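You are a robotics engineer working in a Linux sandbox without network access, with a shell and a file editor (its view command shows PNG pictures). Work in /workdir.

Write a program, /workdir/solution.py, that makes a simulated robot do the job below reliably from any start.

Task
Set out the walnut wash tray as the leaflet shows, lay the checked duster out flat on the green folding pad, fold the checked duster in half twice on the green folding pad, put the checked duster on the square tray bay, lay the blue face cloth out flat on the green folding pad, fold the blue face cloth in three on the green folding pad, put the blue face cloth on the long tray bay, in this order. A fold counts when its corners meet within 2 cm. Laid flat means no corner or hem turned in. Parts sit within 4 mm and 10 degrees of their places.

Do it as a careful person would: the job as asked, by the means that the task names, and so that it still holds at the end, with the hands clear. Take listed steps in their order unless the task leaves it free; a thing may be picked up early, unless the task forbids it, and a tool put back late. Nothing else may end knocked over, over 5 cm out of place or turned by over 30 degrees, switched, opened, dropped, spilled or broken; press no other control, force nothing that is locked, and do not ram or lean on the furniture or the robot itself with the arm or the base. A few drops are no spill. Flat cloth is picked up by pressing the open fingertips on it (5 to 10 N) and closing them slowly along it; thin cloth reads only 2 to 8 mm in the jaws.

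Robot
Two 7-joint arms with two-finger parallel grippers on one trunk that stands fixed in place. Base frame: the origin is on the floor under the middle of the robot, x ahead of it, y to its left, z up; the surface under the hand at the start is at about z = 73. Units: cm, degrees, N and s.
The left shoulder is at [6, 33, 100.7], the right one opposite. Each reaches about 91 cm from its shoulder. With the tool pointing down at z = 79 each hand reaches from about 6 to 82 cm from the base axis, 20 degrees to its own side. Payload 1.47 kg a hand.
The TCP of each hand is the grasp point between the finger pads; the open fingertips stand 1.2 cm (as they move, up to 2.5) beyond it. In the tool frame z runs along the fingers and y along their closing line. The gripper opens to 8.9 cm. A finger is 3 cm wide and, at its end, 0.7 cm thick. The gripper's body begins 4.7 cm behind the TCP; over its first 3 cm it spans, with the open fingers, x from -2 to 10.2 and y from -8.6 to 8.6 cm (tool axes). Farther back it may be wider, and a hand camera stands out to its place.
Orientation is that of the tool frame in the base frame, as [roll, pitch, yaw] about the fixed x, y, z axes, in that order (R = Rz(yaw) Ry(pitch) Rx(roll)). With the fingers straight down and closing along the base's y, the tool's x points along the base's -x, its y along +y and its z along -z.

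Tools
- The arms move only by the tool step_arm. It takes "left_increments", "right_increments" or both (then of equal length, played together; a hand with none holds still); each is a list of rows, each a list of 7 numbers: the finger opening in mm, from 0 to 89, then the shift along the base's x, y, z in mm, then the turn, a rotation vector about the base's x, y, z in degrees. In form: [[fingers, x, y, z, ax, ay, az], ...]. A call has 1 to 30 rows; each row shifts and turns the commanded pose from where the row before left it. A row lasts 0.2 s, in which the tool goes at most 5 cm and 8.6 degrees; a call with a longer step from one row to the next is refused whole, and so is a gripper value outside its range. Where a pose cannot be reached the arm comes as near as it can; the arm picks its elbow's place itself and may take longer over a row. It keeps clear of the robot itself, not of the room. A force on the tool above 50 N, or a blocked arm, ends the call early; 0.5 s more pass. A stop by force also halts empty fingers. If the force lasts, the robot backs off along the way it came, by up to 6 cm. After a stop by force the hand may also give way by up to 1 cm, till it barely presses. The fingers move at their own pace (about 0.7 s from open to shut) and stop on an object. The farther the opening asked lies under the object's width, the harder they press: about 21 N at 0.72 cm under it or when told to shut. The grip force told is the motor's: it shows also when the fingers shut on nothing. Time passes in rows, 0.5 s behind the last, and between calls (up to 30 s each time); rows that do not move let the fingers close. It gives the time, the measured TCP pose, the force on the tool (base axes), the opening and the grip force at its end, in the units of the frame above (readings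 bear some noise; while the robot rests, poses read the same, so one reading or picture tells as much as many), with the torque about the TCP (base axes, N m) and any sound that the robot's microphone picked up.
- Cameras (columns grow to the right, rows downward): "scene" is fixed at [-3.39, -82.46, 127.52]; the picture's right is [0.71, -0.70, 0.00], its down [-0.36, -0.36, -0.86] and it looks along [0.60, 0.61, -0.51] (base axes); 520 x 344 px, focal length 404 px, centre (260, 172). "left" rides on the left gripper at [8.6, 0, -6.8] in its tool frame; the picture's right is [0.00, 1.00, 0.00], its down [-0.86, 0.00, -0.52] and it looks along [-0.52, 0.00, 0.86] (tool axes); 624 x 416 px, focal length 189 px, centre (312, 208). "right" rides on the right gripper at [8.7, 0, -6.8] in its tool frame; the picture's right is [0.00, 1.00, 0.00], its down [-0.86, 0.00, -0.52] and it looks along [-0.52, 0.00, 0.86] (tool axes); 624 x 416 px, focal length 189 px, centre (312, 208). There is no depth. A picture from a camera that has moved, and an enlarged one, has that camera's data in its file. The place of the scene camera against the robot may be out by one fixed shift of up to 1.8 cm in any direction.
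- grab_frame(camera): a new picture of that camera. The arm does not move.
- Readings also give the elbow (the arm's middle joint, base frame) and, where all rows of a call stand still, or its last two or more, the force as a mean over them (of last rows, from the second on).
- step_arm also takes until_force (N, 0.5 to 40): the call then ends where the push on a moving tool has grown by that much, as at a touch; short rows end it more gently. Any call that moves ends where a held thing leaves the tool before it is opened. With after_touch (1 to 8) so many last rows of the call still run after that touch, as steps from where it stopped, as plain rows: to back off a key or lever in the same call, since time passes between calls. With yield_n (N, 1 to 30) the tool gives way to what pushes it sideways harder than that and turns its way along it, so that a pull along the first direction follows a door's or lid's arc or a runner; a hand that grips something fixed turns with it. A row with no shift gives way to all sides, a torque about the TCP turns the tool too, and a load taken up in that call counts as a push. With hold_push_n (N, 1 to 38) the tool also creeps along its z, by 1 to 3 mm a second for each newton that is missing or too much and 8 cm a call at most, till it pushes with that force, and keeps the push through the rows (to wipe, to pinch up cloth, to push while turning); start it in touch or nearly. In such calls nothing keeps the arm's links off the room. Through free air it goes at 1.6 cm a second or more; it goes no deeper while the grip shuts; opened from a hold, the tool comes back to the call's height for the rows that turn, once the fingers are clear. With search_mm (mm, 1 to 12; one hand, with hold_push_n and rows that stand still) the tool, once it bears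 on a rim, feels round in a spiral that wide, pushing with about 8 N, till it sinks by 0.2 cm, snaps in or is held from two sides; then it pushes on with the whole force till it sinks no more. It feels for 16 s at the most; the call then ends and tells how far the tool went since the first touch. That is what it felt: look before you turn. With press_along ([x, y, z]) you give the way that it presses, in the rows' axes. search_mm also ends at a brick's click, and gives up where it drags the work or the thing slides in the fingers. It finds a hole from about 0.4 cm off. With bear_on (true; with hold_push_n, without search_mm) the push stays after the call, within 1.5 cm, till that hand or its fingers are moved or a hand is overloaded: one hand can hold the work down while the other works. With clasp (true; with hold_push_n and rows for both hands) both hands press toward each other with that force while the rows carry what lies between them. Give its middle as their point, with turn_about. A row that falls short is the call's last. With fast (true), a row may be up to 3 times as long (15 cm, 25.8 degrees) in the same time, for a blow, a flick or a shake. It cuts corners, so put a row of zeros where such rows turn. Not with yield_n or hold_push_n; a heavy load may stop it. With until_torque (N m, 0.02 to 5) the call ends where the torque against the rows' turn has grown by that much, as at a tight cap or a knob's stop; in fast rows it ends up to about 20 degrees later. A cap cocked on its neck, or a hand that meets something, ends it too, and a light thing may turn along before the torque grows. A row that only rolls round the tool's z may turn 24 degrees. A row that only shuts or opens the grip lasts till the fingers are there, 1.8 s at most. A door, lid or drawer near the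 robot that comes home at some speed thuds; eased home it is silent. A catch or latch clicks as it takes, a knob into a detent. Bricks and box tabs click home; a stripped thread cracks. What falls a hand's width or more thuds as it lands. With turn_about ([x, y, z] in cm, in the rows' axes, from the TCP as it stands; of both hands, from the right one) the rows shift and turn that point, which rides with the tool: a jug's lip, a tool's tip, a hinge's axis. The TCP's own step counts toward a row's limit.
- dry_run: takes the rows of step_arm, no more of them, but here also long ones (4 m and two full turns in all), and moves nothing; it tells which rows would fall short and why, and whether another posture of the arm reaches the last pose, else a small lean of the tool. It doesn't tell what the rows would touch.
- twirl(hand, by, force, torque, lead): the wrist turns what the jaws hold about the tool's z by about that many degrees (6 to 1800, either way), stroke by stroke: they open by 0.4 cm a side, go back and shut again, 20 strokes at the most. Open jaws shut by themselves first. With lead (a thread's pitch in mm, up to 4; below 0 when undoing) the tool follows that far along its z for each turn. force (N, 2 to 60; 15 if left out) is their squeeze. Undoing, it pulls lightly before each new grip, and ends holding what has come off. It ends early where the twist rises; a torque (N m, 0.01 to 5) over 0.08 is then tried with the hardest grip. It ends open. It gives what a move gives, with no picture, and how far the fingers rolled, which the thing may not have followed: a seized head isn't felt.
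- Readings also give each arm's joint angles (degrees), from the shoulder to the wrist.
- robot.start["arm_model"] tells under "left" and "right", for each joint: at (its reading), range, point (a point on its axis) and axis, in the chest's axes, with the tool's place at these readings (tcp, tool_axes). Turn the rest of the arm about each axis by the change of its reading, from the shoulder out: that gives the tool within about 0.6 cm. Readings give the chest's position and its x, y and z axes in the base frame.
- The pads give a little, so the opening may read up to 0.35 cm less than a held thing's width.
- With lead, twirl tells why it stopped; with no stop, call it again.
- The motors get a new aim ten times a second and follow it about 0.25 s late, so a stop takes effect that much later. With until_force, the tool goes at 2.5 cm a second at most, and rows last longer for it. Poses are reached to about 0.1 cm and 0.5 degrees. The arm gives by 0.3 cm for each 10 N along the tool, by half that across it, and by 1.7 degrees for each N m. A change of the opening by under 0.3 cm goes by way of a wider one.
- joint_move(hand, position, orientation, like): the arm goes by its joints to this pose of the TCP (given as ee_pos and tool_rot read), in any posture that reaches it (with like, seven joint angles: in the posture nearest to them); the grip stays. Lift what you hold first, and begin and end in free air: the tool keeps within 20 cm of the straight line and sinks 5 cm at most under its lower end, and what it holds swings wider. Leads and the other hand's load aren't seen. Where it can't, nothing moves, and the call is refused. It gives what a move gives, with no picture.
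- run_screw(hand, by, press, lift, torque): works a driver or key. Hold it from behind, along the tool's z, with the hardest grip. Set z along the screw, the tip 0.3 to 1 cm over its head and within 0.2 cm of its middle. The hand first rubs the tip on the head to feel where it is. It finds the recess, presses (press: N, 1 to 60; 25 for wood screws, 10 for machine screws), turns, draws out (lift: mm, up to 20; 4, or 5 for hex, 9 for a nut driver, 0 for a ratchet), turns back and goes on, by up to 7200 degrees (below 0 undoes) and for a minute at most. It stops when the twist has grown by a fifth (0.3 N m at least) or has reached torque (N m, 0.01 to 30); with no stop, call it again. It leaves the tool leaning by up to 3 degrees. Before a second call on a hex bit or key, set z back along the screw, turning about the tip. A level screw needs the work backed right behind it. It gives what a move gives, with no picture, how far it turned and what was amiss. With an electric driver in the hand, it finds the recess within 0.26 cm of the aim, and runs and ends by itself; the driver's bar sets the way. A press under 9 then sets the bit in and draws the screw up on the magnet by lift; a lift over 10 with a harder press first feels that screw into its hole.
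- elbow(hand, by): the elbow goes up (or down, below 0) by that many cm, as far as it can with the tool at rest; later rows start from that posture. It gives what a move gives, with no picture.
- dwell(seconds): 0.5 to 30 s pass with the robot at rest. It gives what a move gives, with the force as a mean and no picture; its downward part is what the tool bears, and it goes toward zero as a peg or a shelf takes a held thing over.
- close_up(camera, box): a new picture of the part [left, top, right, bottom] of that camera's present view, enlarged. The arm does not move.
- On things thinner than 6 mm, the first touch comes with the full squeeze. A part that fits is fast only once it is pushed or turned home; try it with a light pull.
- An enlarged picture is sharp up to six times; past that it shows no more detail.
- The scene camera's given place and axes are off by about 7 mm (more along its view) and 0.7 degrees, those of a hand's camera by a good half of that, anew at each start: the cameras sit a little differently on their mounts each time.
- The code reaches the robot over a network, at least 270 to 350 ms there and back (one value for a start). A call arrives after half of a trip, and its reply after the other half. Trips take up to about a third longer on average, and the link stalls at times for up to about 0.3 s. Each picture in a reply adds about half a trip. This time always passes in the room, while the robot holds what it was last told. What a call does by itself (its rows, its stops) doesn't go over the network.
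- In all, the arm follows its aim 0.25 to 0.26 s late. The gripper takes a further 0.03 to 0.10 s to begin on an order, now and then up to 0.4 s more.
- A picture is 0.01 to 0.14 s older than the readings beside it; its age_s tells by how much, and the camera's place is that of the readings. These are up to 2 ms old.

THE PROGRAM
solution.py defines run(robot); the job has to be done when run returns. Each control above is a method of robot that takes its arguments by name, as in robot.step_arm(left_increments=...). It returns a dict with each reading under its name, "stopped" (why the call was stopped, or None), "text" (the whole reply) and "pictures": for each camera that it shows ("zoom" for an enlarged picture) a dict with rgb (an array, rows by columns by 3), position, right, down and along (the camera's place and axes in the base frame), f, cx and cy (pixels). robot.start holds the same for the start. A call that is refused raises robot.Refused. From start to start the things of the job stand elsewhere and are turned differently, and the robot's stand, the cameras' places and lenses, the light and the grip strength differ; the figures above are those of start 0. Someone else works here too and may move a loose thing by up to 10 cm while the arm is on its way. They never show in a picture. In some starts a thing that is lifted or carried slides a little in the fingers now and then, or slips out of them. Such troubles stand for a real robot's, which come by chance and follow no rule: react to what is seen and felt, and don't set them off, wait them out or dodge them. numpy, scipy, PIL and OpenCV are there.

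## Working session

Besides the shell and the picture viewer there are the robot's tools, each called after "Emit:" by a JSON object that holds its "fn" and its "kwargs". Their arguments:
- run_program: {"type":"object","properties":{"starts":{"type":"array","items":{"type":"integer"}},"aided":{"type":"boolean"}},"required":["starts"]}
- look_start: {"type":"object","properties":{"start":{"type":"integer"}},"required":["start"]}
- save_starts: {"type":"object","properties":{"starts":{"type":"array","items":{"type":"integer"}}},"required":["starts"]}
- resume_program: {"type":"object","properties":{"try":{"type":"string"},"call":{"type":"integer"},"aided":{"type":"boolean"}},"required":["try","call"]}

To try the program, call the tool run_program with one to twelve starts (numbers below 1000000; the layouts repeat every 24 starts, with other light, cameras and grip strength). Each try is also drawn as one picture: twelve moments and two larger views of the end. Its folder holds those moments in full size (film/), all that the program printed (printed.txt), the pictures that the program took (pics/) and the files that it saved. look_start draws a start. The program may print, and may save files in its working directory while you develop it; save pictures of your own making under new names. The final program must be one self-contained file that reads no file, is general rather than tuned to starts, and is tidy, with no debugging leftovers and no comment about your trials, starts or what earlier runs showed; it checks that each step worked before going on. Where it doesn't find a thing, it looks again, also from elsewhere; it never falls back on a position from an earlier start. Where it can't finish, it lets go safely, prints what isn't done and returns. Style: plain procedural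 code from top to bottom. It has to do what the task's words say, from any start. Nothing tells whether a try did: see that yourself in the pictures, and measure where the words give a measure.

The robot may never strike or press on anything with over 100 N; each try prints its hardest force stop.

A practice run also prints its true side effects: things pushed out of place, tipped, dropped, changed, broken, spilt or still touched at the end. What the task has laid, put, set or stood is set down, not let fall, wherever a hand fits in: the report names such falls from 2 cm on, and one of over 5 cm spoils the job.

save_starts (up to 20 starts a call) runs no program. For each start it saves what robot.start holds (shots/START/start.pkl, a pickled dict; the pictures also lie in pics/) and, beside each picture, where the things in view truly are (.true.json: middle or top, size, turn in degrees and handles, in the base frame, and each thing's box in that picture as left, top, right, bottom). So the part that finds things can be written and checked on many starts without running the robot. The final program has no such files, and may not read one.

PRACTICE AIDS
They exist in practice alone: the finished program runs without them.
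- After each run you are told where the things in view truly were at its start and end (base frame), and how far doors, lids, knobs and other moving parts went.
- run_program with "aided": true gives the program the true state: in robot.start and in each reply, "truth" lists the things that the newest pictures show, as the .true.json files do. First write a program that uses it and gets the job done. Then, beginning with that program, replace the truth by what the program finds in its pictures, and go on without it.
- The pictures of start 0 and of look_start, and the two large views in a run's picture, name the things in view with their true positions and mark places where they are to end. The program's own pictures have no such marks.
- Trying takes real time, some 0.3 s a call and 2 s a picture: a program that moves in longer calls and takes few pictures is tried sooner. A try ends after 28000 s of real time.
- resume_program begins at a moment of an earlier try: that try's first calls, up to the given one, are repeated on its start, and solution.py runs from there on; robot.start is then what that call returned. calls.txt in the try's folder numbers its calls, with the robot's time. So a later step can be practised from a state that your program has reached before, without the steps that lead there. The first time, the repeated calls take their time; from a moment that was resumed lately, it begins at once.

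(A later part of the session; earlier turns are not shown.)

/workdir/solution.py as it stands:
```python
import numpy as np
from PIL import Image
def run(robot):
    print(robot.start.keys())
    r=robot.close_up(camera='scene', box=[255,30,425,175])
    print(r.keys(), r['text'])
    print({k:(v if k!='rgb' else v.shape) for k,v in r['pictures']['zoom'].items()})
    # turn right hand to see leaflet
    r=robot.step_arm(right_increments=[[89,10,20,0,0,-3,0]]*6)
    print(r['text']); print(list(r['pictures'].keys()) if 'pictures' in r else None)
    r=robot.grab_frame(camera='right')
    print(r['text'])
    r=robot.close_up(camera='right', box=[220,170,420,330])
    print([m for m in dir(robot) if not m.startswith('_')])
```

```bash
cd /workdir; python3 - <<'E'
import json,pickle
for i in range(24):
    s=pickle.load(open(f'/workdir/shots/{i}/start.pkl','rb'))
    T={}
    for c in ('scene','left','right'):
        for t in json.load(open(f'/workdir/shots/{i}/pics/000_{c}.true.json'))['things']: T[t['name']]=t
    p=T['green folding pad']['top']; tr=T['walnut wash tray']
    o=f"{i:2d} pad {p[0]:.1f},{p[1]:.1f} y{T['green folding pad']['yaw']:.0f} tray {tr['centre'][0]-p[0]:.1f},{tr['centre'][1]-p[1]:.1f} y{tr['yaw']:.0f} |"
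    for n,k in (('white soap dish','D'),('lilac guest soap','S'),('teal tooth mug','M'),('green shampoo bottle','g'),('orange shower gel bottle','o'),('pink lotion bottle','p'),('checked duster','du'),('blue face cloth','bl')):
        if n in T:
            t=T[n]; o+=f" {k} {t['centre'][0]-p[0]:.0f},{t['centre'][1]-p[1]:.0f}"+(f"/{t['yaw']:.0f}" if k in 'DS' else '')
    print(o, 'f',s['pictures']['right']['f'],s['pictures']['left']['f'])
E
ls -R runs; cat runs/003_start0/calls.txt
```

```text
 0 pad 50.5,-11.5 y90 tray 0.0,-36.0 y-90 | D 24,11/-75 S 20,24/88 M 23,-2 g 22,-18 o 24,-26 p 21,-11 du -7,30 bl 13,36 f 189.3 189.3
 1 pad 50.5,-1.5 y90 tray 0.0,-36.0 y-90 | D 24,2/-101 S 22,23/25 M 26,-11 g 20,-24 o 20,-35 p 30,-28 du -4,30 bl 12,31 f 189.3 189.3
 2 pad 40.5,8.5 y90 tray 0.0,-36.0 y-90 | D 28,4/-98 S 22,19/56 M 26,-21 g 25,-29 o 21,-14 p 25,-5 du -13,31 bl 5,28 f 189.3 189.3
 3 pad 45.5,-6.5 y90 tray 0.0,-36.0 y-90 | D 26,4/-87 S 25,18/56 M 23,-8 g 24,-36 o 25,-20 p 30,-30 du -10,22 bl 13,32 f 189.3 189.3
 4 pad 45.5,-1.5 y90 tray 0.0,-36.0 y-90 | D 23,11/95 S 25,-5/148 M 26,-28 g 22,-19 o 22,-38 p 28,3 du -6,32 bl 20,33 f 189.3 189.3
 5 pad 40.5,-1.5 y90 tray 0.0,-36.0 y-90 | D 23,0/-78 S 24,16/-172 M 24,-14 g 27,-22 o 19,-35 p 31,-33 du -13,26 bl 10,37 f 189.3 189.3
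 6 pad 40.5,-6.5 y90 tray 0.0,-36.0 y-90 | D 24,-4/43 S 24,21/59 M 30,-28 g 19,-40 o 22,-28 p 23,-19 du -12,31 bl 11,34 f 189.3 189.3
 7 pad 45.5,3.5 y90 tray 0.0,-36.0 y-90 | D 25,6/20 S 27,19/-38 M 27,-11 g 22,-26 o 24,-43 p 21,-20 du -8,31 bl 12,30 f 189.3 189.3
runs:
003_start0

runs/003_start0:
calls.txt
film
film.png
pics
printed.txt
solution.py

runs/003_start0/film:
00_0s.png
01_0s.png
02_0s.png
03_0s.png
04_0s.png
05_0s.png
06_3s.png
07_3s.png
08_3s.png
09_3s.png
10_3s.png
11_3s.png

runs/003_start0/pics:
000_left.json
000_left.png
000_right.json
000_right.png
000_scene.json
000_scene.png
001_zoom.json
001_zoom.png
003_right.json
003_right.png
004_zoom.json
004_zoom.png
1 0.2 s close_up
2 2.4 s step_arm
3 2.7 s grab_frame
4 3.1 s close_up
Traceback (most recent call last):
  File "<stdin>", line 7, in <module>
KeyError: 'walnut wash tray'
```

```bash
cd /workdir; python3 - <<'E'
import json,pickle
for i in range(8,24):
    s=pickle.load(open(f'/workdir/shots/{i}/start.pkl','rb'))
    T={}
    for c in ('scene','left','right'):
        for t in json.load(open(f'/workdir/shots/{i}/pics/000_{c}.true.json'))['things']: T[t['name']]=t
    p=T['green folding pad']['top']; tr=T['square tray bay']
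    o=f"{i:2d} pad {p[0]:.1f},{p[1]:.1f} y{T['green folding pad']['yaw']:.0f} sq {tr['top'][0]-p[0]:.1f},{tr['top'][1]-p[1]:.1f} y{tr['yaw']:.0f} |"
    for n,k in (('white soap dish','D'),('lilac guest soap','S'),('teal tooth mug','M'),('green shampoo bottle','g'),('orange shower gel bottle','o'),('pink lotion bottle','p'),('checked duster','du'),('blue face cloth','bl')):
        if n in T:
            t=T[n]; o+=f" {k} {t['centre'][0]-p[0]:.0f},{t['centre'][1]-p[1]:.0f}"+(f"/{t['yaw']:.0f}" if k in 'DS' else '')
    print(o, 'f',s['pictures']['right']['f'],s['pictures']['left']['f'])
E
```

```text
 8 pad 45.5,3.5 y90 sq -6.2,-29.7 y90 | D 23,1/-159 S 22,18/152 M 28,-16 g 30,-31 o 27,-25 p 20,-19 du -2,30 bl 14,26 f 189.3 189.3
 9 pad 40.5,-6.5 y90 sq -6.2,-29.7 y90 | D 24,3/-88 S 25,21/-119 M 24,-8 g 24,-22 o 20,-15 p 25,-35 du -6,24 bl 13,30 f 189.3 189.3
10 pad 45.5,8.5 y90 sq -6.2,-29.7 y90 | D 24,7/-91 S 22,20/-153 M 23,-3 g 20,-27 o 22,-16 p 26,-31 du -12,27 bl 12,36 f 189.3 189.3
11 pad 40.5,8.5 y90 sq -6.2,-29.7 y90 | D 25,7/30 S 24,18/-21 M 28,-8 g 23,-25 o 27,-36 p 26,-17 du -4,23 bl 17,31 f 189.3 189.3
12 pad 50.5,-1.5 y90 sq -6.2,-29.7 y90 | D 26,5/-67 S 26,18/43 M 27,-9 g 23,-40 o 25,-24 p 20,-4 du -14,28 bl 10,30 f 189.3 189.3
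13 pad 50.5,-1.5 y90 sq -6.2,-29.7 y90 | D 26,5/-87 S 31,24/16 M 23,-7 g 20,-18 o 22,-40 p 25,-26 du -14,28 bl 13,25 f 189.3 189.3
14 pad 50.5,-1.5 y90 sq -6.2,-29.7 y90 | D 24,6/-113 S 25,18/169 M 24,-9 g 27,-25 o 19,-24 p 17,20 du -5,20 bl 15,32 f 189.3 189.3
15 pad 50.5,8.5 y90 sq -6.2,-29.7 y90 | D 24,6/-99 S 24,22/-43 M 22,-6 g 20,-22 o 19,-14 p 27,-20 du -16,26 bl 8,35 f 189.3 189.3
16 pad 40.5,8.5 y90 sq -6.2,-29.7 y90 | D 28,2/90 S 20,3/-99 M 21,-10 g 23,14 o 28,-12 p 21,-32 du -3,32 bl 13,34 f 189.3 189.3
17 pad 45.5,-6.5 y90 sq -6.2,-29.7 y90 | D 24,5/0 S 26,14/-128 M 24,-8 g 23,-26 o 25,-16 p 24,-34 du -7,24 bl 16,35 f 189.3 189.3
18 pad 45.5,3.5 y90 sq -6.2,-29.7 y90 | D 26,3/-164 S 25,18/61 M 27,-8 g 30,-15 o 21,-28 p 28,-35 du -6,28 bl 13,26 f 189.3 189.3
19 pad 45.5,3.5 y90 sq -6.2,-29.7 y90 | D 23,-3/-165 S 22,23/-59 M 26,12 g 28,-31 o 27,-17 p 20,-20 du -4,27 bl 14,29 f 189.3 189.3
20 pad 45.5,-6.5 y90 sq -6.2,-29.7 y90 | D 26,3/-62 S 22,-20/172 M 22,-29 g 30,-15 o 31,-30 p 26,-9 du -10,28 bl 13,25 f 189.3 189.3
21 pad 40.5,-1.5 y90 sq -6.2,-29.7 y90 | D 26,4/-96 S 26,18/11 M 27,-11 g 26,-26 o 34,-33 p 16,19 du -6,29 bl 10,32 f 189.3 189.3
22 pad 50.5,3.5 y90 sq -6.2,-29.7 y90 | D 25,5/-83 S 25,15/-156 M 26,-6 g 27,-35 o 20,-13 p 20,-20 du -11,27 bl 10,29 f 189.3 189.3
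23 pad 40.5,-1.5 y90 sq -6.2,-29.7 y90 | D 22,12/98 S 25,28/82 M 26,-6 g 20,-30 o 22,-21 p 25,-13 du -7,29 bl 9,30 f 189.3 189.3
```

View /workdir/runs/003_start0/pics/001_zoom.png

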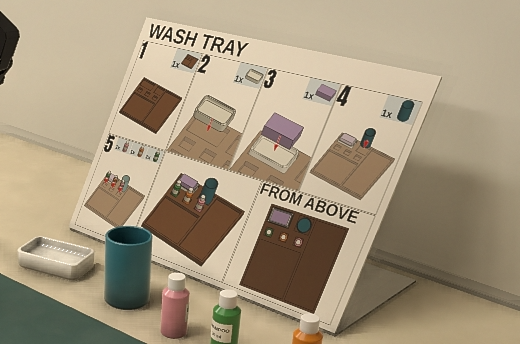

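View /workdir/runs/003_start0/pics/004_zoom.png

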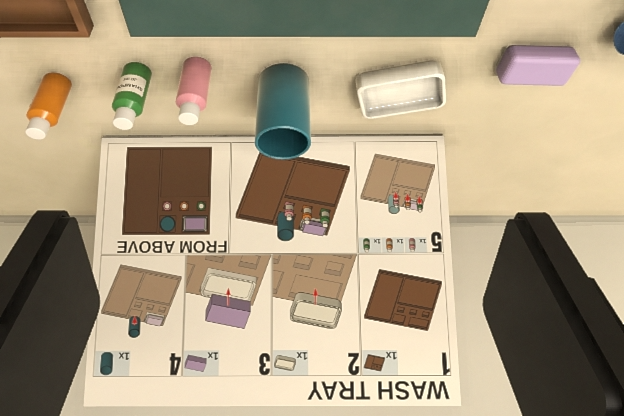

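View /workdir/runs/003_start0/film.png

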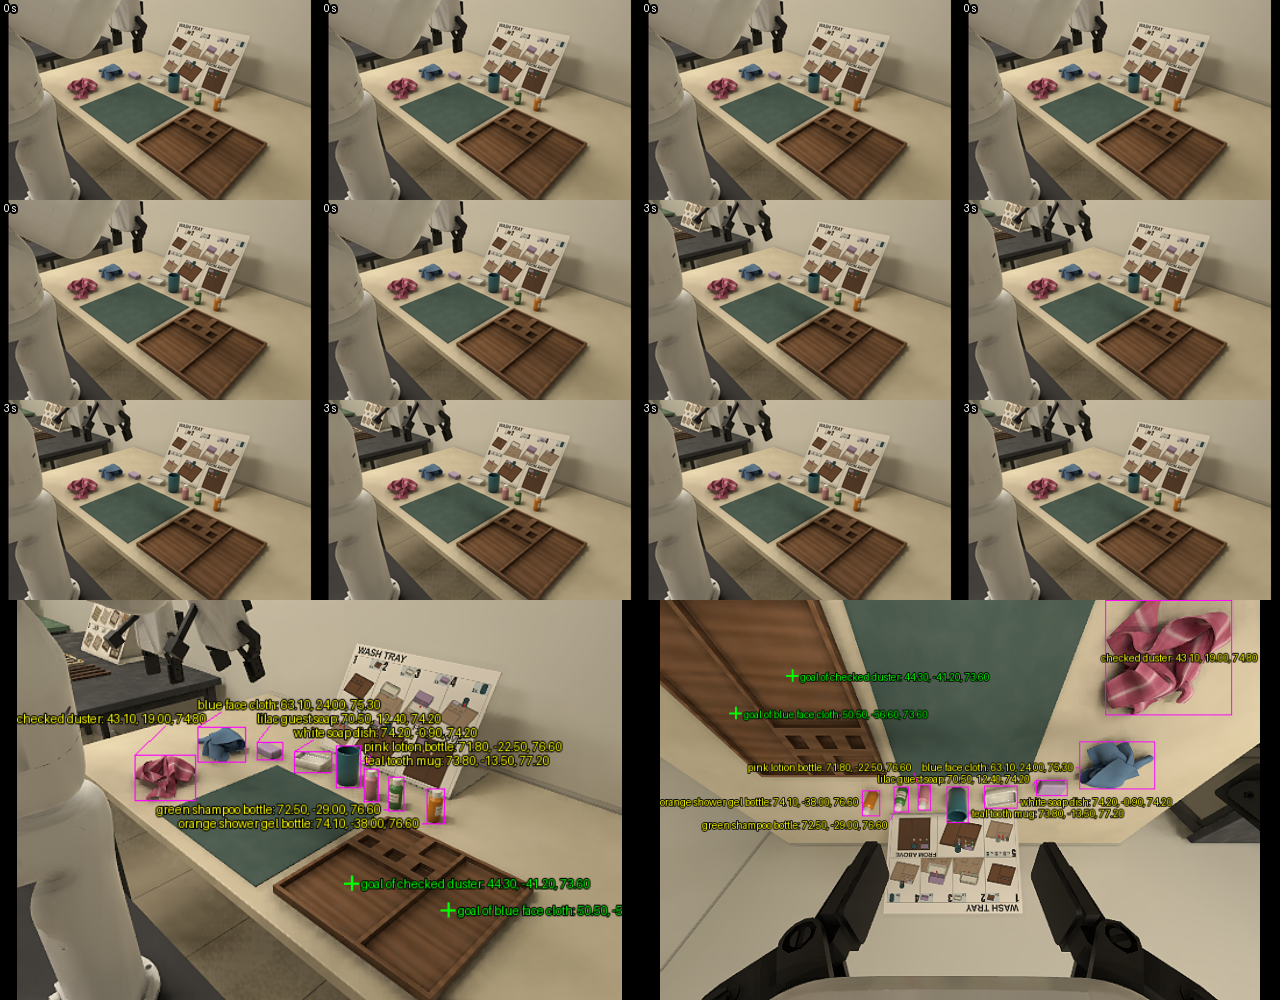

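```bash
cd /workdir; cat > dev/lib0.py <<'E'
import math, time, pickle
import numpy as np
import cv2
from scipy.spatial.transform import Rotation as Rot

DOWN = np.diag([-1.0, 1.0, -1.0])
S = {}

def rz(a): return Rot.from_euler('z', a, degrees=True).as_matrix()
def ry(a): return Rot.from_euler('y', a, degrees=True).as_matrix()
def rx(a): return Rot.from_euler('x', a, degrees=True).as_matrix()

def init(robot):
    S['robot'] = robot; S['last'] = robot.start; S['log'] = []
    S['grip'] = {h: min(89, 10*robot.start[h+'_width']) for h in ('left','right')}
    for h in ('left','right'):
        if robot.start[h+'_grasp_force']>3: S['grip'][h]=0
    S['truth'] = {}
    note(robot.start, 'start')

def note(r, what):
    for t in r.get('truth', []) or []:
        S['truth'][t['name']] = t
    if 'left_ee_pos' in r: S['last'] = r
    S['log'].append((what, {k: v for k, v in r.items() if k != 'pictures'}))
    return r

def save():
    pickle.dump(S['log'], open('log.pkl', 'wb'))

def pos(h): return np.array(S['last'][h + '_ee_pos'], float)
def rot(h): return Rot.from_euler('xyz', S['last'][h + '_tool_rot'], degrees=True).as_matrix()

def rows_for(h, p, R, g, n):
    dp = (np.asarray(p, float) - pos(h)) * 10 / n
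    dr = Rot.from_matrix(R @ rot(h).T).as_rotvec(degrees=True) / n
    return [[float(g), *map(float, dp), *map(float, dr)] for _ in range(n)]

def go(left=None, right=None, step=4.0, turn=8.0, nmin=1, tail=0, **kw):
    """left/right: (p, R, g) with None for unchanged"""
    goals = {}
    for h, t in (('left', left), ('right', right)):
        if t is not None:
            p, R, g = (list(t) + [None, None])[:3]
            goals[h] = (pos(h) if p is None else np.asarray(p, float), rot(h) if R is None else R, S['grip'][h] if g is None else g)
    n = nmin
    for h, (p, R, g) in goals.items():
        n = max(n, math.ceil(np.linalg.norm(p - pos(h)) / step), math.ceil(np.degrees(Rot.from_matrix(R @ rot(h).T).magnitude()) / turn))
    rows = {h: rows_for(h, p, R, g, n) + [[float(g),0,0,0,0,0,0]]*tail for h, (p, R, g) in goals.items()}
    for h in goals: S['grip'][h] = goals[h][2]
    for i in range(0, n+tail, 30):
        r = note(S['robot'].step_arm(**{h + '_increments': v[i:i + 30] for h, v in rows.items()}, **kw), 'step')
        if r['stopped']:
            print('stopped', r['stopped']); break
    return r

def mv(h, p=None, R=None, g=None, **kw):
    return go(**{h: (p, R, g)}, **kw)

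def shot(c):
    return note(S['robot'].grab_frame(camera=c), 'shot '+c)['pictures'][c]

def zoom(c, box):
    return note(S['robot'].close_up(camera=c, box=[int(b) for b in box]), 'zoom '+c)['pictures']['zoom']

def project(pic, P):
    d = np.asarray(P, float) - pic['position']
    z = d @ pic['along']
    return np.stack([pic['cx'] + pic['f'] * (d @ pic['right']) / z, pic['cy'] + pic['f'] * (d @ pic['down']) / z], -1)

def zoom_at(c, pic, P, half):
    u = project(pic, P); d = np.linalg.norm(np.asarray(P)-pic['position'])
    k = half*pic['f']/((np.asarray(P)-pic['position'])@pic['along'])
    H,W = pic['rgb'].shape[:2]
    return zoom(c, [max(0,u[0]-1.5*k), max(0,u[1]-k), min(W,u[0]+1.5*k), min(H,u[1]+k)])
E
cat > dev/t1.py <<'E'
def run(robot):
    init(robot); t0=time.time()
    P=np.array(S['truth']['green folding pad']['top'])
    go(left=(P+[-8,36,32],DOWN,89), right=(P+[8,-10,27],ry(-35)@DOWN,89))
    print('t',time.time()-t0, S['last']['clock'])
    pic=shot('right')
    print('t',time.time()-t0)
    zoom_at('right',pic,P+[37,-10,12],14)
    print('t',time.time()-t0)
    save()
E
cat dev/lib0.py dev/t1.py > solution.py
```

```text
(no output)
```

Emit:
{"fn": "run_program", "kwargs": {"starts": [1,2,3,4,5,6,24,25,48,1007], "aided": true}}

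```text
start 1: the program ran to its end; ended at 5 s after 3 calls; force stops 0; side effects: none; picture: runs/004_start1/film.png
truly, at the start (base frame, cm): white soap dish middle [74.7, 0.9, 74.2], turned -101.0 degrees; lilac guest soap middle [73.0, 21.9, 74.2], turned 25.0 degrees; teal tooth mug middle [76.5, -12.9, 77.2], turned -168.0 degrees; green shampoo bottle middle [70.5, -25.4, 76.6], turned -102.0 degrees; orange shower gel bottle middle [70.1, -36.2, 76.6], turned 90.0 degrees; pink lotion bottle middle [80.8, -29.3, 76.6], turned 148.0 degrees; checked duster middle [46.2, 28.5, 75.0]; green folding pad top [50.5, -1.5, 73.3], turned 90.0 degrees; square tray bay top [44.3, -31.2, 73.6], turned 90.0 degrees; blue face cloth middle [62.8, 29.7, 75.2]; long tray bay top [50.5, -46.6, 73.6], turned 90.0 degrees; walnut wash tray middle [50.5, -37.5, 73.9], turned -90.0 degrees
truly, at the end (base frame, cm): white soap dish middle [74.7, 0.9, 74.2], turned -101.0 degrees; lilac guest soap middle [73.0, 21.9, 74.2], turned 25.0 degrees; teal tooth mug middle [76.5, -12.9, 77.2], turned -168.0 degrees; green shampoo bottle middle [70.5, -25.4, 76.6], turned -102.0 degrees; orange shower gel bottle middle [70.1, -36.2, 76.6], turned 90.0 degrees; pink lotion bottle middle [80.8, -29.3, 76.6], turned 148.0 degrees; checked duster middle [46.2, 28.5, 75.0]; green folding pad top [50.5, -1.5, 73.3], turned 90.0 degrees; square tray bay top [44.3, -31.2, 73.6], turned 90.0 degrees; blue face cloth middle [62.8, 29.7, 75.2]; long tray bay top [50.5, -46.6, 73.6], turned 90.0 degrees; walnut wash tray middle [50.5, -37.5, 73.9], turned -90.0 degrees; wash tray leaflet middle [93.2, -2.2, 86.3], turned -89.0 degrees
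t 3.7317616939544678 3.5
t 4.82334041595459
t 5.783749341964722

start 2: the program ran to its end; ended at 5 s after 3 calls; force stops 0; side effects: none; picture: runs/004_start2/film.png
truly, at the start (base frame, cm): white soap dish middle [68.3, 12.1, 74.2], turned -98.0 degrees; lilac guest soap middle [62.5, 27.7, 74.2], turned 56.0 degrees; teal tooth mug middle [66.5, -12.3, 77.2], turned -39.0 degrees; green shampoo bottle middle [65.5, -20.2, 76.6], turned -61.0 degrees; orange shower gel bottle middle [61.4, -5.0, 76.6], turned 177.0 degrees; pink lotion bottle middle [65.6, 3.7, 76.6], turned 81.0 degrees; checked duster middle [27.2, 39.6, 75.0]; green folding pad top [40.5, 8.5, 73.3], turned 90.0 degrees; square tray bay top [34.3, -21.2, 73.6], turned 90.0 degrees; blue face cloth middle [45.9, 36.1, 74.8]; long tray bay top [40.5, -36.6, 73.6], turned 90.0 degrees; walnut wash tray middle [40.5, -27.5, 73.9], turned -90.0 degrees
truly, at the end (base frame, cm): white soap dish middle [68.3, 12.1, 74.2], turned -98.0 degrees; lilac guest soap middle [62.5, 27.7, 74.2], turned 56.0 degrees; teal tooth mug middle [66.5, -12.3, 77.2], turned -39.0 degrees; green shampoo bottle middle [65.5, -20.2, 76.6], turned -61.0 degrees; orange shower gel bottle middle [61.4, -5.0, 76.6], turned 177.0 degrees; pink lotion bottle middle [65.6, 3.7, 76.6], turned 81.0 degrees; checked duster middle [27.2, 39.6, 75.0]; green folding pad top [40.5, 8.5, 73.3], turned 90.0 degrees; square tray bay top [34.3, -21.2, 73.6], turned 90.0 degrees; blue face cloth middle [45.9, 36.1, 74.8]; long tray bay top [40.5, -36.6, 73.6], turned 90.0 degrees; walnut wash tray middle [40.5, -27.5, 73.9], turned -90.0 degrees; wash tray leaflet middle [82.9, 5.0, 86.3], turned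 -90.0 degrees
t 3.0757133960723877 3.5
t 4.332173585891724
t 5.476104974746704

start 3: the program ran to its end; ended at 5 s after 3 calls; force stops 0; side effects: none; picture: runs/004_start3/film.png
truly, at the start (base frame, cm): white soap dish middle [71.1, -2.7, 74.2], turned -87.0 degrees; lilac guest soap middle [70.3, 11.3, 74.2], turned 56.0 degrees; teal tooth mug middle [68.9, -14.0, 77.2], turned -161.0 degrees; green shampoo bottle middle [69.6, -42.3, 76.6], turned -92.0 degrees; orange shower gel bottle middle [70.7, -26.9, 76.6], turned 104.0 degrees; pink lotion bottle middle [75.4, -37.0, 76.6], turned -172.0 degrees; checked duster middle [35.9, 15.7, 75.4]; green folding pad top [45.5, -6.5, 73.3], turned 90.0 degrees; square tray bay top [39.3, -36.2, 73.6], turned 90.0 degrees; blue face cloth middle [58.1, 25.9, 75.0]; long tray bay top [45.5, -51.6, 73.6], turned 90.0 degrees; walnut wash tray middle [45.5, -42.5, 73.9], turned -90.0 degrees
truly, at the end (base frame, cm): white soap dish middle [71.1, -2.7, 74.2], turned -87.0 degrees; lilac guest soap middle [70.3, 11.3, 74.2], turned 56.0 degrees; teal tooth mug middle [68.9, -14.0, 77.2], turned -161.0 degrees; green shampoo bottle middle [69.6, -42.3, 76.6], turned -92.0 degrees; orange shower gel bottle middle [70.7, -26.9, 76.6], turned 104.0 degrees; pink lotion bottle middle [75.4, -37.0, 76.6], turned -172.0 degrees; checked duster middle [35.9, 15.7, 75.4]; green folding pad top [45.5, -6.5, 73.3], turned 90.0 degrees; square tray bay top [39.3, -36.2, 73.6], turned 90.0 degrees; blue face cloth middle [58.1, 25.9, 75.0]; long tray bay top [45.5, -51.6, 73.6], turned 90.0 degrees; wash tray leaflet middle [86.4, -10.6, 86.3], turned -91.0 degrees; walnut wash tray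 middle [45.5, -42.5, 73.9], turned -90.0 degrees
t 3.925290822982788 3.3
t 5.042084217071533
t 6.073156356811523

start 4: the program ran to its end; ended at 3 s after 3 calls; force stops 0; side effects: none; picture: runs/004_start4/film.png
truly, at the start (base frame, cm): white soap dish middle [68.6, 9.7, 74.2], turned 95.0 degrees; lilac guest soap middle [70.3, -6.7, 74.2], turned 148.0 degrees; teal tooth mug middle [71.3, -29.8, 77.2], turned 175.0 degrees; green shampoo bottle middle [67.8, -20.2, 76.6], turned -129.0 degrees; orange shower gel bottle middle [67.0, -39.1, 76.6], turned -18.0 degrees; pink lotion bottle middle [73.1, 1.2, 76.6], turned 86.0 degrees; checked duster middle [40.0, 30.1, 75.2]; green folding pad top [45.5, -1.5, 73.3], turned 90.0 degrees; square tray bay top [39.3, -31.2, 73.6], turned 90.0 degrees; blue face cloth middle [65.7, 31.2, 74.9]; long tray bay top [45.5, -46.6, 73.6], turned 90.0 degrees; walnut wash tray middle [45.5, -37.5, 73.9], turned -90.0 degrees
truly, at the end (base frame, cm): white soap dish middle [68.6, 9.7, 74.2], turned 95.0 degrees; lilac guest soap middle [70.3, -6.7, 74.2], turned 148.0 degrees; teal tooth mug middle [71.3, -29.8, 77.2], turned 175.0 degrees; green shampoo bottle middle [67.8, -20.2, 76.6], turned -129.0 degrees; orange shower gel bottle middle [67.0, -39.1, 76.6], turned -18.0 degrees; pink lotion bottle middle [73.1, 1.2, 76.6], turned 86.0 degrees; checked duster middle [40.0, 30.1, 75.2]; green folding pad top [45.5, -1.5, 73.3], turned 90.0 degrees; square tray bay top [39.3, -31.2, 73.6], turned 90.0 degrees; blue face cloth middle [65.7, 31.2, 74.9]; long tray bay top [45.5, -46.6, 73.6], turned 90.0 degrees; walnut wash tray middle [45.5, -37.5, 73.9], turned -90.0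 degrees; wash tray leaflet middle [87.9, -6.8, 86.3], turned -89.0 degrees
t 2.183657646179199 2.1
t 3.1931135654449463
t 4.118077754974365

start 5: the program ran to its end; ended at 5 s after 3 calls; force stops 0; side effects: none; picture: runs/004_start5/film.png
truly, at the start (base frame, cm): white soap dish middle [63.7, -1.0, 74.2], turned -78.0 degrees; lilac guest soap middle [64.8, 14.9, 74.2], turned -172.0 degrees; teal tooth mug middle [64.5, -15.6, 77.2], turned -166.0 degrees; green shampoo bottle middle [67.9, -23.6, 76.6], turned 143.0 degrees; orange shower gel bottle middle [59.9, -36.1, 76.6], turned -115.0 degrees; pink lotion bottle middle [71.8, -34.2, 76.6], turned -104.0 degrees; checked duster middle [27.2, 24.7, 74.5]; green folding pad top [40.5, -1.5, 73.3], turned 90.0 degrees; square tray bay top [34.3, -31.2, 73.6], turned 90.0 degrees; blue face cloth middle [50.0, 35.5, 74.9]; long tray bay top [40.5, -46.6, 73.6], turned 90.0 degrees; walnut wash tray middle [40.5, -37.5, 73.9], turned -90.0 degrees; wash tray leaflet middle [82.1, -2.0, 86.3], turned -88.0 degrees
truly, at the end (base frame, cm): white soap dish middle [63.7, -1.0, 74.2], turned -78.0 degrees; lilac guest soap middle [64.8, 14.9, 74.2], turned -172.0 degrees; teal tooth mug middle [64.5, -15.6, 77.2], turned -166.0 degrees; green shampoo bottle middle [67.9, -23.6, 76.6], turned 143.0 degrees; orange shower gel bottle middle [59.9, -36.1, 76.6], turned -115.0 degrees; pink lotion bottle middle [71.8, -34.2, 76.6], turned -104.0 degrees; checked duster middle [27.2, 24.7, 74.5]; green folding pad top [40.5, -1.5, 73.3], turned 90.0 degrees; square tray bay top [34.3, -31.2, 73.6], turned 90.0 degrees; blue face cloth middle [50.0, 35.5, 74.9]; long tray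 bay top [40.5, -46.6, 73.6], turned 90.0 degrees; walnut wash tray middle [40.5, -37.5, 73.9], turned -90.0 degrees; wash tray leaflet middle [82.1, -2.0, 86.3], turned -88.0 degrees
t 3.178802251815796 4.1
t 4.269039630889893
t 5.344046354293823

start 6: the program ran to its end; ended at 4 s after 3 calls; force stops 0; side effects: none; picture: runs/004_start6/film.png
truly, at the start (base frame, cm): white soap dish middle [64.3, -10.0, 74.2], turned 43.0 degrees; lilac guest soap middle [64.3, 14.9, 74.2], turned 59.0 degrees; teal tooth mug middle [70.3, -34.8, 77.2], turned 148.0 degrees; green shampoo bottle middle [59.6, -46.0, 76.6], turned 169.0 degrees; orange shower gel bottle middle [62.0, -34.5, 76.6], turned -148.0 degrees; pink lotion bottle middle [63.5, -25.3, 76.6], turned -48.0 degrees; checked duster middle [28.4, 24.2, 75.0]; green folding pad top [40.5, -6.5, 73.3], turned 90.0 degrees; square tray bay top [34.3, -36.2, 73.6], turned 90.0 degrees; blue face cloth middle [51.2, 27.5, 75.4]; long tray bay top [40.5, -51.6, 73.6], turned 90.0 degrees; walnut wash tray middle [40.5, -42.5, 73.9], turned -90.0 degrees
truly, at the end (base frame, cm): white soap dish middle [64.3, -10.0, 74.2], turned 43.0 degrees; lilac guest soap middle [64.3, 14.9, 74.2], turned 59.0 degrees; teal tooth mug middle [70.3, -34.8, 77.2], turned 148.0 degrees; green shampoo bottle middle [59.6, -46.0, 76.6], turned 169.0 degrees; orange shower gel bottle middle [62.0, -34.5, 76.6], turned -148.0 degrees; pink lotion bottle middle [63.5, -25.3, 76.6], turned -48.0 degrees; checked duster middle [28.4, 24.2, 75.0]; green folding pad top [40.5, -6.5, 73.3], turned 90.0 degrees; square tray bay top [34.3, -36.2, 73.6], turned 90.0 degrees; blue face cloth middle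 [51.2, 27.5, 75.4]; long tray bay top [40.5, -51.6, 73.6], turned 90.0 degrees; walnut wash tray middle [40.5, -42.5, 73.9], turned -90.0 degrees; wash tray leaflet middle [82.4, -7.6, 86.3], turned -89.0 degrees
t 2.4368205070495605 2.5
t 3.5482969284057617
t 4.54535984992981

start 24: the program ran to its end; ended at 5 s after 3 calls; force stops 0; side effects: none; picture: runs/004_start24/film.png
truly, at the start (base frame, cm): white soap dish middle [74.2, -0.9, 74.2], turned -75.0 degrees; lilac guest soap middle [70.5, 12.4, 74.2], turned 88.0 degrees; teal tooth mug middle [73.8, -13.5, 77.2], turned -121.0 degrees; green shampoo bottle middle [72.5, -29.0, 76.6], turned -93.0 degrees; orange shower gel bottle middle [74.1, -38.0, 76.6], turned 12.0 degrees; pink lotion bottle middle [71.8, -22.5, 76.6], turned 65.0 degrees; checked duster middle [43.1, 19.0, 74.8]; green folding pad top [50.5, -11.5, 73.3], turned 90.0 degrees; square tray bay top [44.3, -41.2, 73.6], turned 90.0 degrees; blue face cloth middle [63.1, 24.0, 75.3]; long tray bay top [50.5, -56.6, 73.6], turned 90.0 degrees; walnut wash tray middle [50.5, -47.5, 73.9], turned -90.0 degrees
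truly, at the end (base frame, cm): white soap dish middle [74.2, -0.9, 74.2], turned -75.0 degrees; lilac guest soap middle [70.5, 12.4, 74.2], turned 88.0 degrees; teal tooth mug middle [73.8, -13.5, 77.2], turned -121.0 degrees; green shampoo bottle middle [72.5, -29.0, 76.6], turned -93.0 degrees; orange shower gel bottle middle [74.1, -38.0, 76.6], turned 12.0 degrees; pink lotion bottle middle [71.8, -22.5, 76.6], turned 65.0 degrees; checked duster middle [43.1, 19.0, 74.8]; green folding pad top [50.5, -11.5, 73.3], turned 90.0 degrees; square tray bay top [44.3, -41.2, 73.6], turned 90.0 degrees; blue face cloth middle [63.1, 24.0, 75.3]; long tray bay top [50.5, -56.6, 73.6], turned 90.0 degrees; walnut wash tray middle [50.5, -47.5, 73.9], turned -90.0 degrees; wash tray leaflet middle [93.2, -14.8, 86.3], turned -89.0 degrees
t 3.1114397048950195 4.1
t 4.1451256275177
t 4.946252107620239

start 25: the program ran to its end; ended at 5 s after 3 calls; force stops 0; side effects: none; picture: runs/004_start25/film.png
truly, at the start (base frame, cm): white soap dish middle [74.7, 0.9, 74.2], turned -101.0 degrees; lilac guest soap middle [73.0, 21.9, 74.2], turned 25.0 degrees; teal tooth mug middle [76.5, -12.9, 77.2], turned -168.0 degrees; green shampoo bottle middle [70.5, -25.4, 76.6], turned -102.0 degrees; orange shower gel bottle middle [70.1, -36.2, 76.6], turned 90.0 degrees; pink lotion bottle middle [80.8, -29.3, 76.6], turned 148.0 degrees; checked duster middle [46.2, 28.5, 75.0]; green folding pad top [50.5, -1.5, 73.3], turned 90.0 degrees; square tray bay top [44.3, -31.2, 73.6], turned 90.0 degrees; blue face cloth middle [62.8, 29.7, 75.2]; long tray bay top [50.5, -46.6, 73.6], turned 90.0 degrees; walnut wash tray middle [50.5, -37.5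, 73.9], turned -90.0 degrees
truly, at the end (base frame, cm): white soap dish middle [74.7, 0.9, 74.2], turned -101.0 degrees; lilac guest soap middle [73.0, 21.9, 74.2], turned 25.0 degrees; teal tooth mug middle [76.5, -12.9, 77.2], turned -168.0 degrees; green shampoo bottle middle [70.5, -25.4, 76.6], turned -102.0 degrees; orange shower gel bottle middle [70.1, -36.2, 76.6], turned 90.0 degrees; pink lotion bottle middle [80.8, -29.3, 76.6], turned 148.0 degrees; checked duster middle [46.2, 28.5, 75.0]; green folding pad top [50.5, -1.5, 73.3], turned 90.0 degrees; square tray bay top [44.3, -31.2, 73.6], turned 90.0 degrees; blue face cloth middle [62.8, 29.7, 75.2]; long tray bay top [50.5, -46.6, 73.6], turned 90.0 degrees; walnut wash tray middle [50.5, -37.5, 73.9], turned -90.0 degrees; wash tray leaflet middle [93.2, -2.2, 86.3], turned -89.0 degrees
t 4.1199281215667725 4.2
t 5.251521825790405
t 6.237672805786133

start 48: the program ran to its end; ended at 4 s after 3 calls; force stops 0; side effects: none; picture: runs/004_start48/film.png
truly, at the start (base frame, cm): white soap dish middle [74.2, -0.9, 74.2], turned -75.0 degrees; lilac guest soap middle [70.5, 12.4, 74.2], turned 88.0 degrees; teal tooth mug middle [73.8, -13.5, 77.2], turned -121.0 degrees; green shampoo bottle middle [72.5, -29.0, 76.6], turned -93.0 degrees; orange shower gel bottle middle [74.1, -38.0, 76.6], turned 12.0 degrees; pink lotion bottle middle [71.8, -22.5, 76.6], turned 65.0 degrees; checked duster middle [43.1, 19.0, 74.8]; green folding pad top [50.5, -11.5, 73.3], turned 90.0 degrees; square tray bay top [44.3, -41.2, 73.6], turned 90.0 degrees; blue face cloth middle [63.1, 24.0, 75.3]; long tray bay top [50.5, -56.6, 73.6], turned 90.0 degrees; walnut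 wash tray middle [50.5, -47.5, 73.9], turned -90.0 degrees
truly, at the end (base frame, cm): white soap dish middle [74.2, -0.9, 74.2], turned -75.0 degrees; lilac guest soap middle [70.5, 12.4, 74.2], turned 88.0 degrees; teal tooth mug middle [73.8, -13.5, 77.2], turned -121.0 degrees; green shampoo bottle middle [72.5, -29.0, 76.6], turned -93.0 degrees; orange shower gel bottle middle [74.1, -38.0, 76.6], turned 12.0 degrees; pink lotion bottle middle [71.8, -22.5, 76.6], turned 65.0 degrees; checked duster middle [43.1, 19.0, 74.8]; green folding pad top [50.5, -11.5, 73.3], turned 90.0 degrees; square tray bay top [44.3, -41.2, 73.6], turned 90.0 degrees; blue face cloth middle [63.1, 24.0, 75.3]; long tray bay top [50.5, -56.6, 73.6], turned 90.0 degrees; walnut wash tray middle [50.5, -47.5, 73.9], turned -90.0 degrees; wash tray leaflet middle [93.2, -14.8, 86.3], turned -89.0 degrees
t 2.237814426422119 2.5
t 3.335925817489624
t 4.583326816558838

start 1007: the program ran to its end; ended at 6 s after 3 calls; force stops 0; side effects: none; picture: runs/004_start1007/film.png
truly, at the start (base frame, cm): white soap dish middle [62.8, 10.8, 74.2], turned 98.0 degrees; lilac guest soap middle [65.9, 26.6, 74.2], turned 82.0 degrees; teal tooth mug middle [66.6, -7.1, 77.2], turned 63.0 degrees; green shampoo bottle middle [60.3, -31.7, 76.6], turned 21.0 degrees; orange shower gel bottle middle [62.6, -22.1, 76.6], turned 141.0 degrees; pink lotion bottle middle [65.7, -14.1, 76.6], turned -100.0 degrees; checked duster middle [33.2, 27.1, 74.9]; green folding pad top [40.5, -1.5, 73.3], turned 90.0 degrees; square tray bay top [34.3, -31.2, 73.6], turned 90.0 degrees; blue face cloth middle [49.2, 28.0, 75.1]; long tray bay top [40.5, -46.6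, 73.6], turned 90.0 degrees; walnut wash tray middle [40.5, -37.5, 73.9], turned -90.0 degrees
truly, at the end (base frame, cm): white soap dish middle [62.8, 10.8, 74.2], turned 98.0 degrees; lilac guest soap middle [65.9, 26.6, 74.2], turned 82.0 degrees; teal tooth mug middle [66.6, -7.1, 77.2], turned 63.0 degrees; green shampoo bottle middle [60.3, -31.7, 76.6], turned 21.0 degrees; orange shower gel bottle middle [62.6, -22.1, 76.6], turned 141.0 degrees; pink lotion bottle middle [65.7, -14.1, 76.6], turned -100.0 degrees; checked duster middle [33.2, 27.1, 74.9]; green folding pad top [40.5, -1.5, 73.3], turned 90.0 degrees; square tray bay top [34.3, -31.2, 73.6], turned 90.0 degrees; blue face cloth middle [49.2, 28.0, 75.1]; long tray bay top [40.5, -46.6, 73.6], turned 90.0 degrees; walnut wash tray middle [40.5, -37.5, 73.9], turned -90.0 degrees; wash tray leaflet middle [82.9, -5.0, 86.3], turned -90.0 degrees
t 3.705608367919922 4.3
t 4.81328272819519
t 5.847304582595825
```

```bash
ls /workdir/runs
```

```text
003_start0
004_start1
004_start1007
004_start2
004_start24
004_start25
004_start3
004_start4
004_start48
004_start5
004_start6
```

```bash
cd /workdir; cat > dev/mont.py <<'E'
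import sys, glob
from PIL import Image, ImageDraw
def mont(files, out, cols=3, scale=1.0, rot=0, labels=None):
    ims=[Image.open(f).convert('RGB') if isinstance(f,str) else Image.fromarray(f) for f in files]
    if rot: ims=[i.rotate(rot,expand=True) for i in ims]
    w=max(i.width for i in ims); h=max(i.height for i in ims)
    w=int(w*scale); h=int(h*scale)
    W=Image.new('RGB',(w*cols,h*((len(ims)+cols-1)//cols)))
    for k,i in enumerate(ims):
        i=i.resize((int(i.width*scale),int(i.height*scale)),Image.LANCZOS)
        lab=labels[k] if labels else ('/'.join(files[k].split('/')[-3:]).replace('/pics','') if isinstance(files[k],str) else str(k))
        d=ImageDraw.Draw(i); d.rectangle([0,0,6*len(lab)+4,11],fill=(0,0,0)); d.text((2,0),lab,fill=(255,255,0))
        W.paste(i,((k%cols)*w,(k//cols)*h))
    W.save(out)
if __name__=='__main__':
    out,cols,scale=sys.argv[1:4]
    mont(sys.argv[4:],out,int(cols),float(scale))
E
python3 -c "
import sys,glob; sys.path.insert(0,'dev')
from mont import mont
mont(sorted(glob.glob('runs/004*/pics/*zoom.png')),'dev/m.png',3,0.9,180)"
```

```text
(no output)
```

View /workdir/dev/m.png

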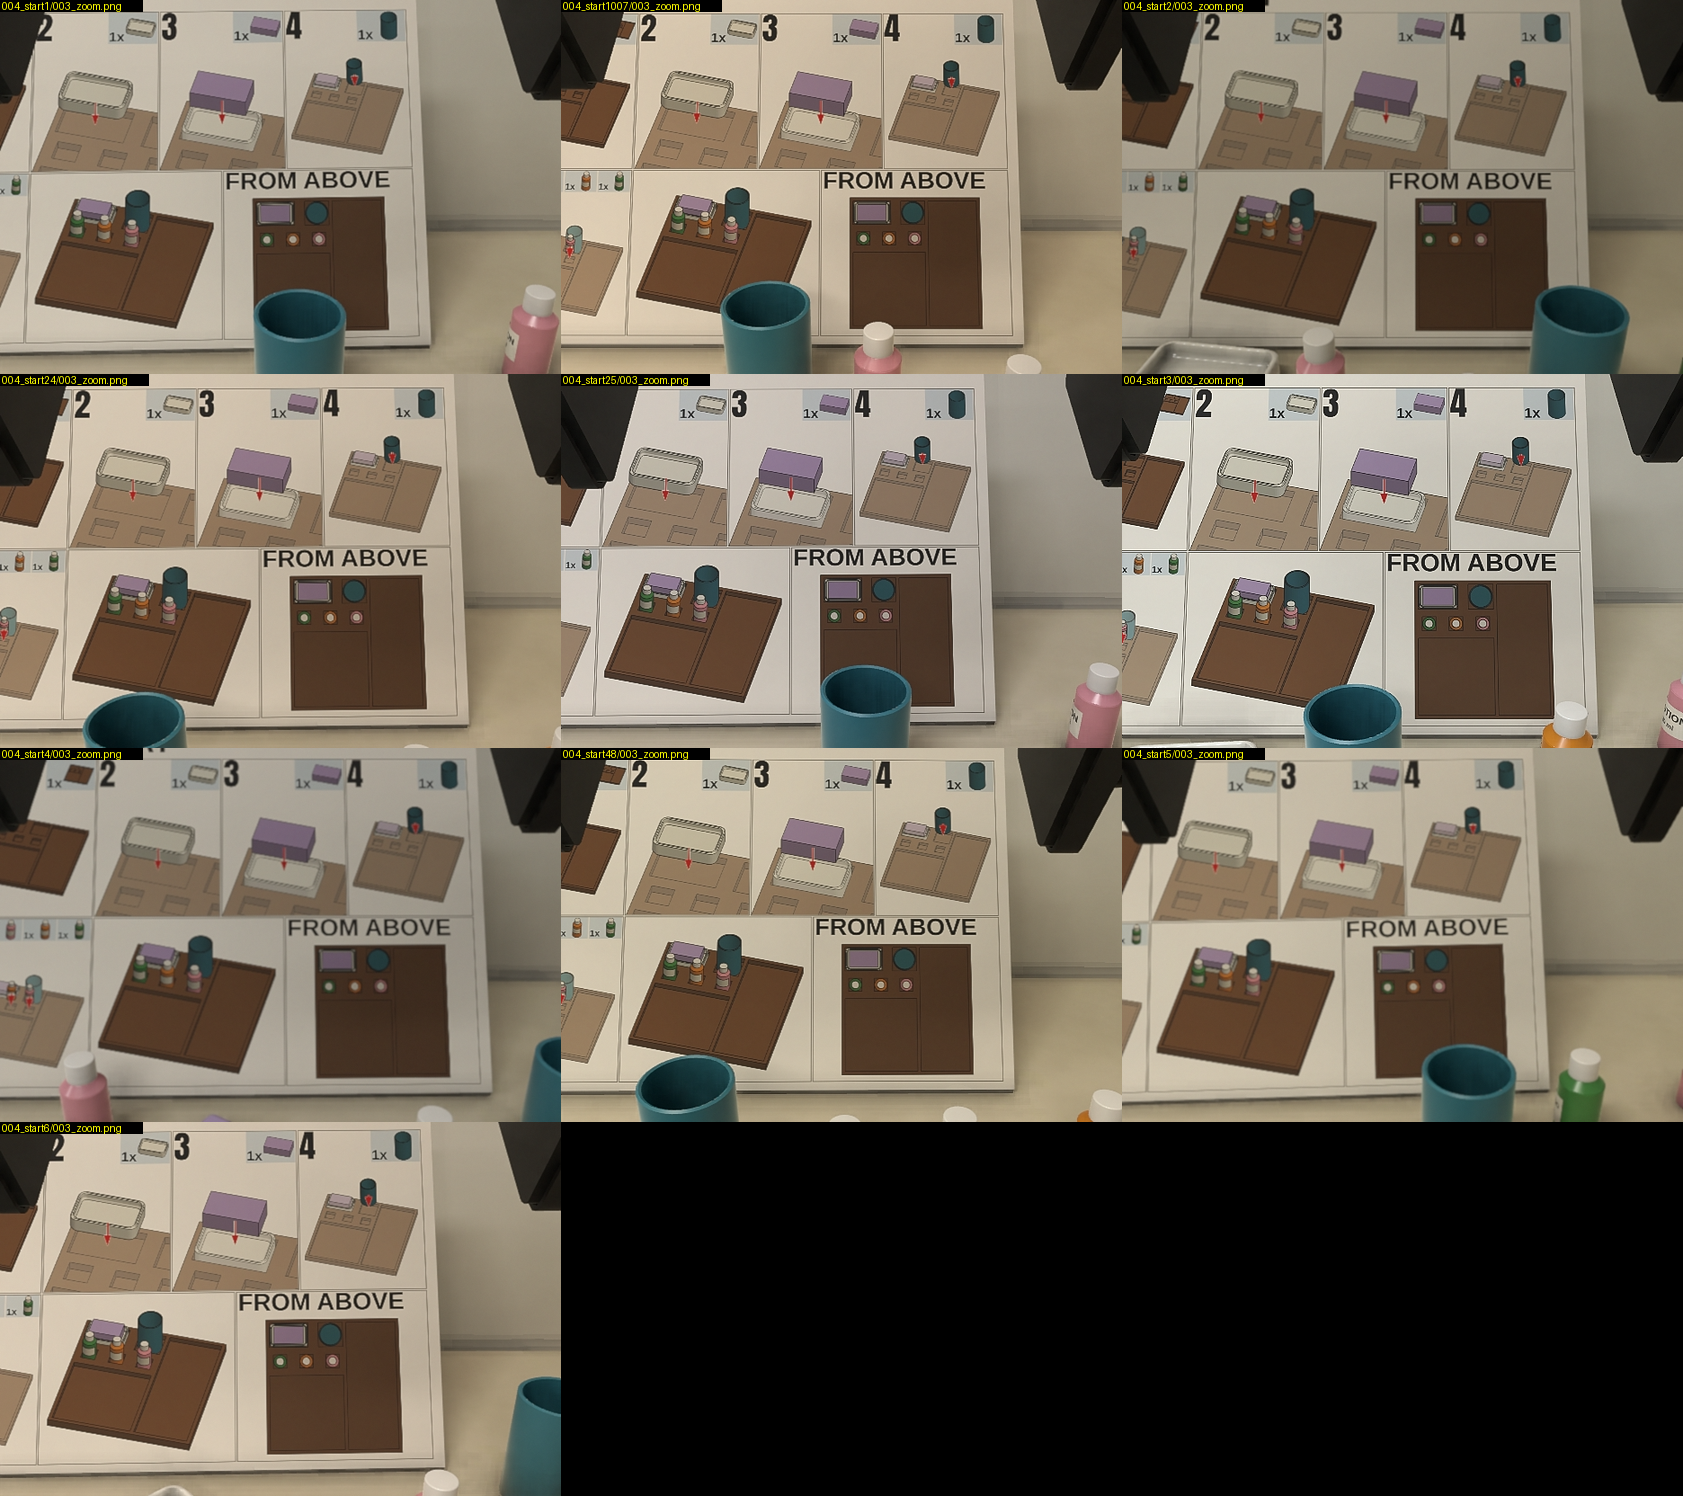

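```bash
cd /workdir; cat >> dev/lib0.py <<'E'

def tell(tag, name=None):
    r=S['last']; t=S['truth'].get(name or S.get('cloth'), {})
    print(f"[{tag}] t={r['clock']} rt={time.time()-S.setdefault('t0',time.time()):.0f} L{r['left_ee_pos']} w{r['left_width']} F{r['left_wrist_force']} R{r['right_ee_pos']} w{r['right_width']} F{r['right_wrist_force']}\n     c={t.get('corners')} top={t.get('top_z')}")

def step(**kw):
    r = note(S['robot'].step_arm(**kw), 'step')
    for h in ('left','right'):
        if h+'_increments' in kw: S['grip'][h]=kw[h+'_increments'][-1][0]
    if r['stopped']: print('stopped:', r['stopped'])
    return r

def pinch(hands, g0, force=7, n=8):
    rows=[[g0,0,0,0,0,0,0]]*3+[[g0*(1-(i+1)/n),0,0,0,0,0,0] for i in range(n)]+[[0,0,0,0,0,0,0]]*2
    return step(**{h+'_increments':rows for h in hands}, hold_push_n=force)
E
cat > dev/t2.py <<'E'
def run(robot):
    init(robot); S['cloth']='checked duster'
    P=np.array(S['truth']['green folding pad']['top'])
    c=np.array(S['truth']['checked duster']['centre'])
    tell('start')
    go(left=([c[0],c[1],90],DOWN,60), right=(P+[0,-25,27],DOWN,89)); tell('above')
    shot('left')
    mv('left',[c[0],c[1],77]); tell('low')
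    r=mv('left',[c[0],c[1],73.5],until_force=4,step=0.5); tell('touch'); print(r['text'])
    r=pinch(['left'],60); tell('pinch'); print(r['text'])
    shot('left')
    mv('left',[c[0],c[1],112],step=2.5); shot('scene'); tell('up')
    mv('left',[P[0]-5,P[1]+5,112],step=2.5); shot('scene'); tell('over')
    mv('right',[P[0]-5,P[1]-25,92],rx(60)@rz(90)@DOWN); shot('right'); tell('look')
    note(robot.dwell(seconds=2),'dwell'); shot('right'); tell('look')
    save()
E
cat dev/lib0.py dev/t2.py > solution.py
```

```text
(no output)
```

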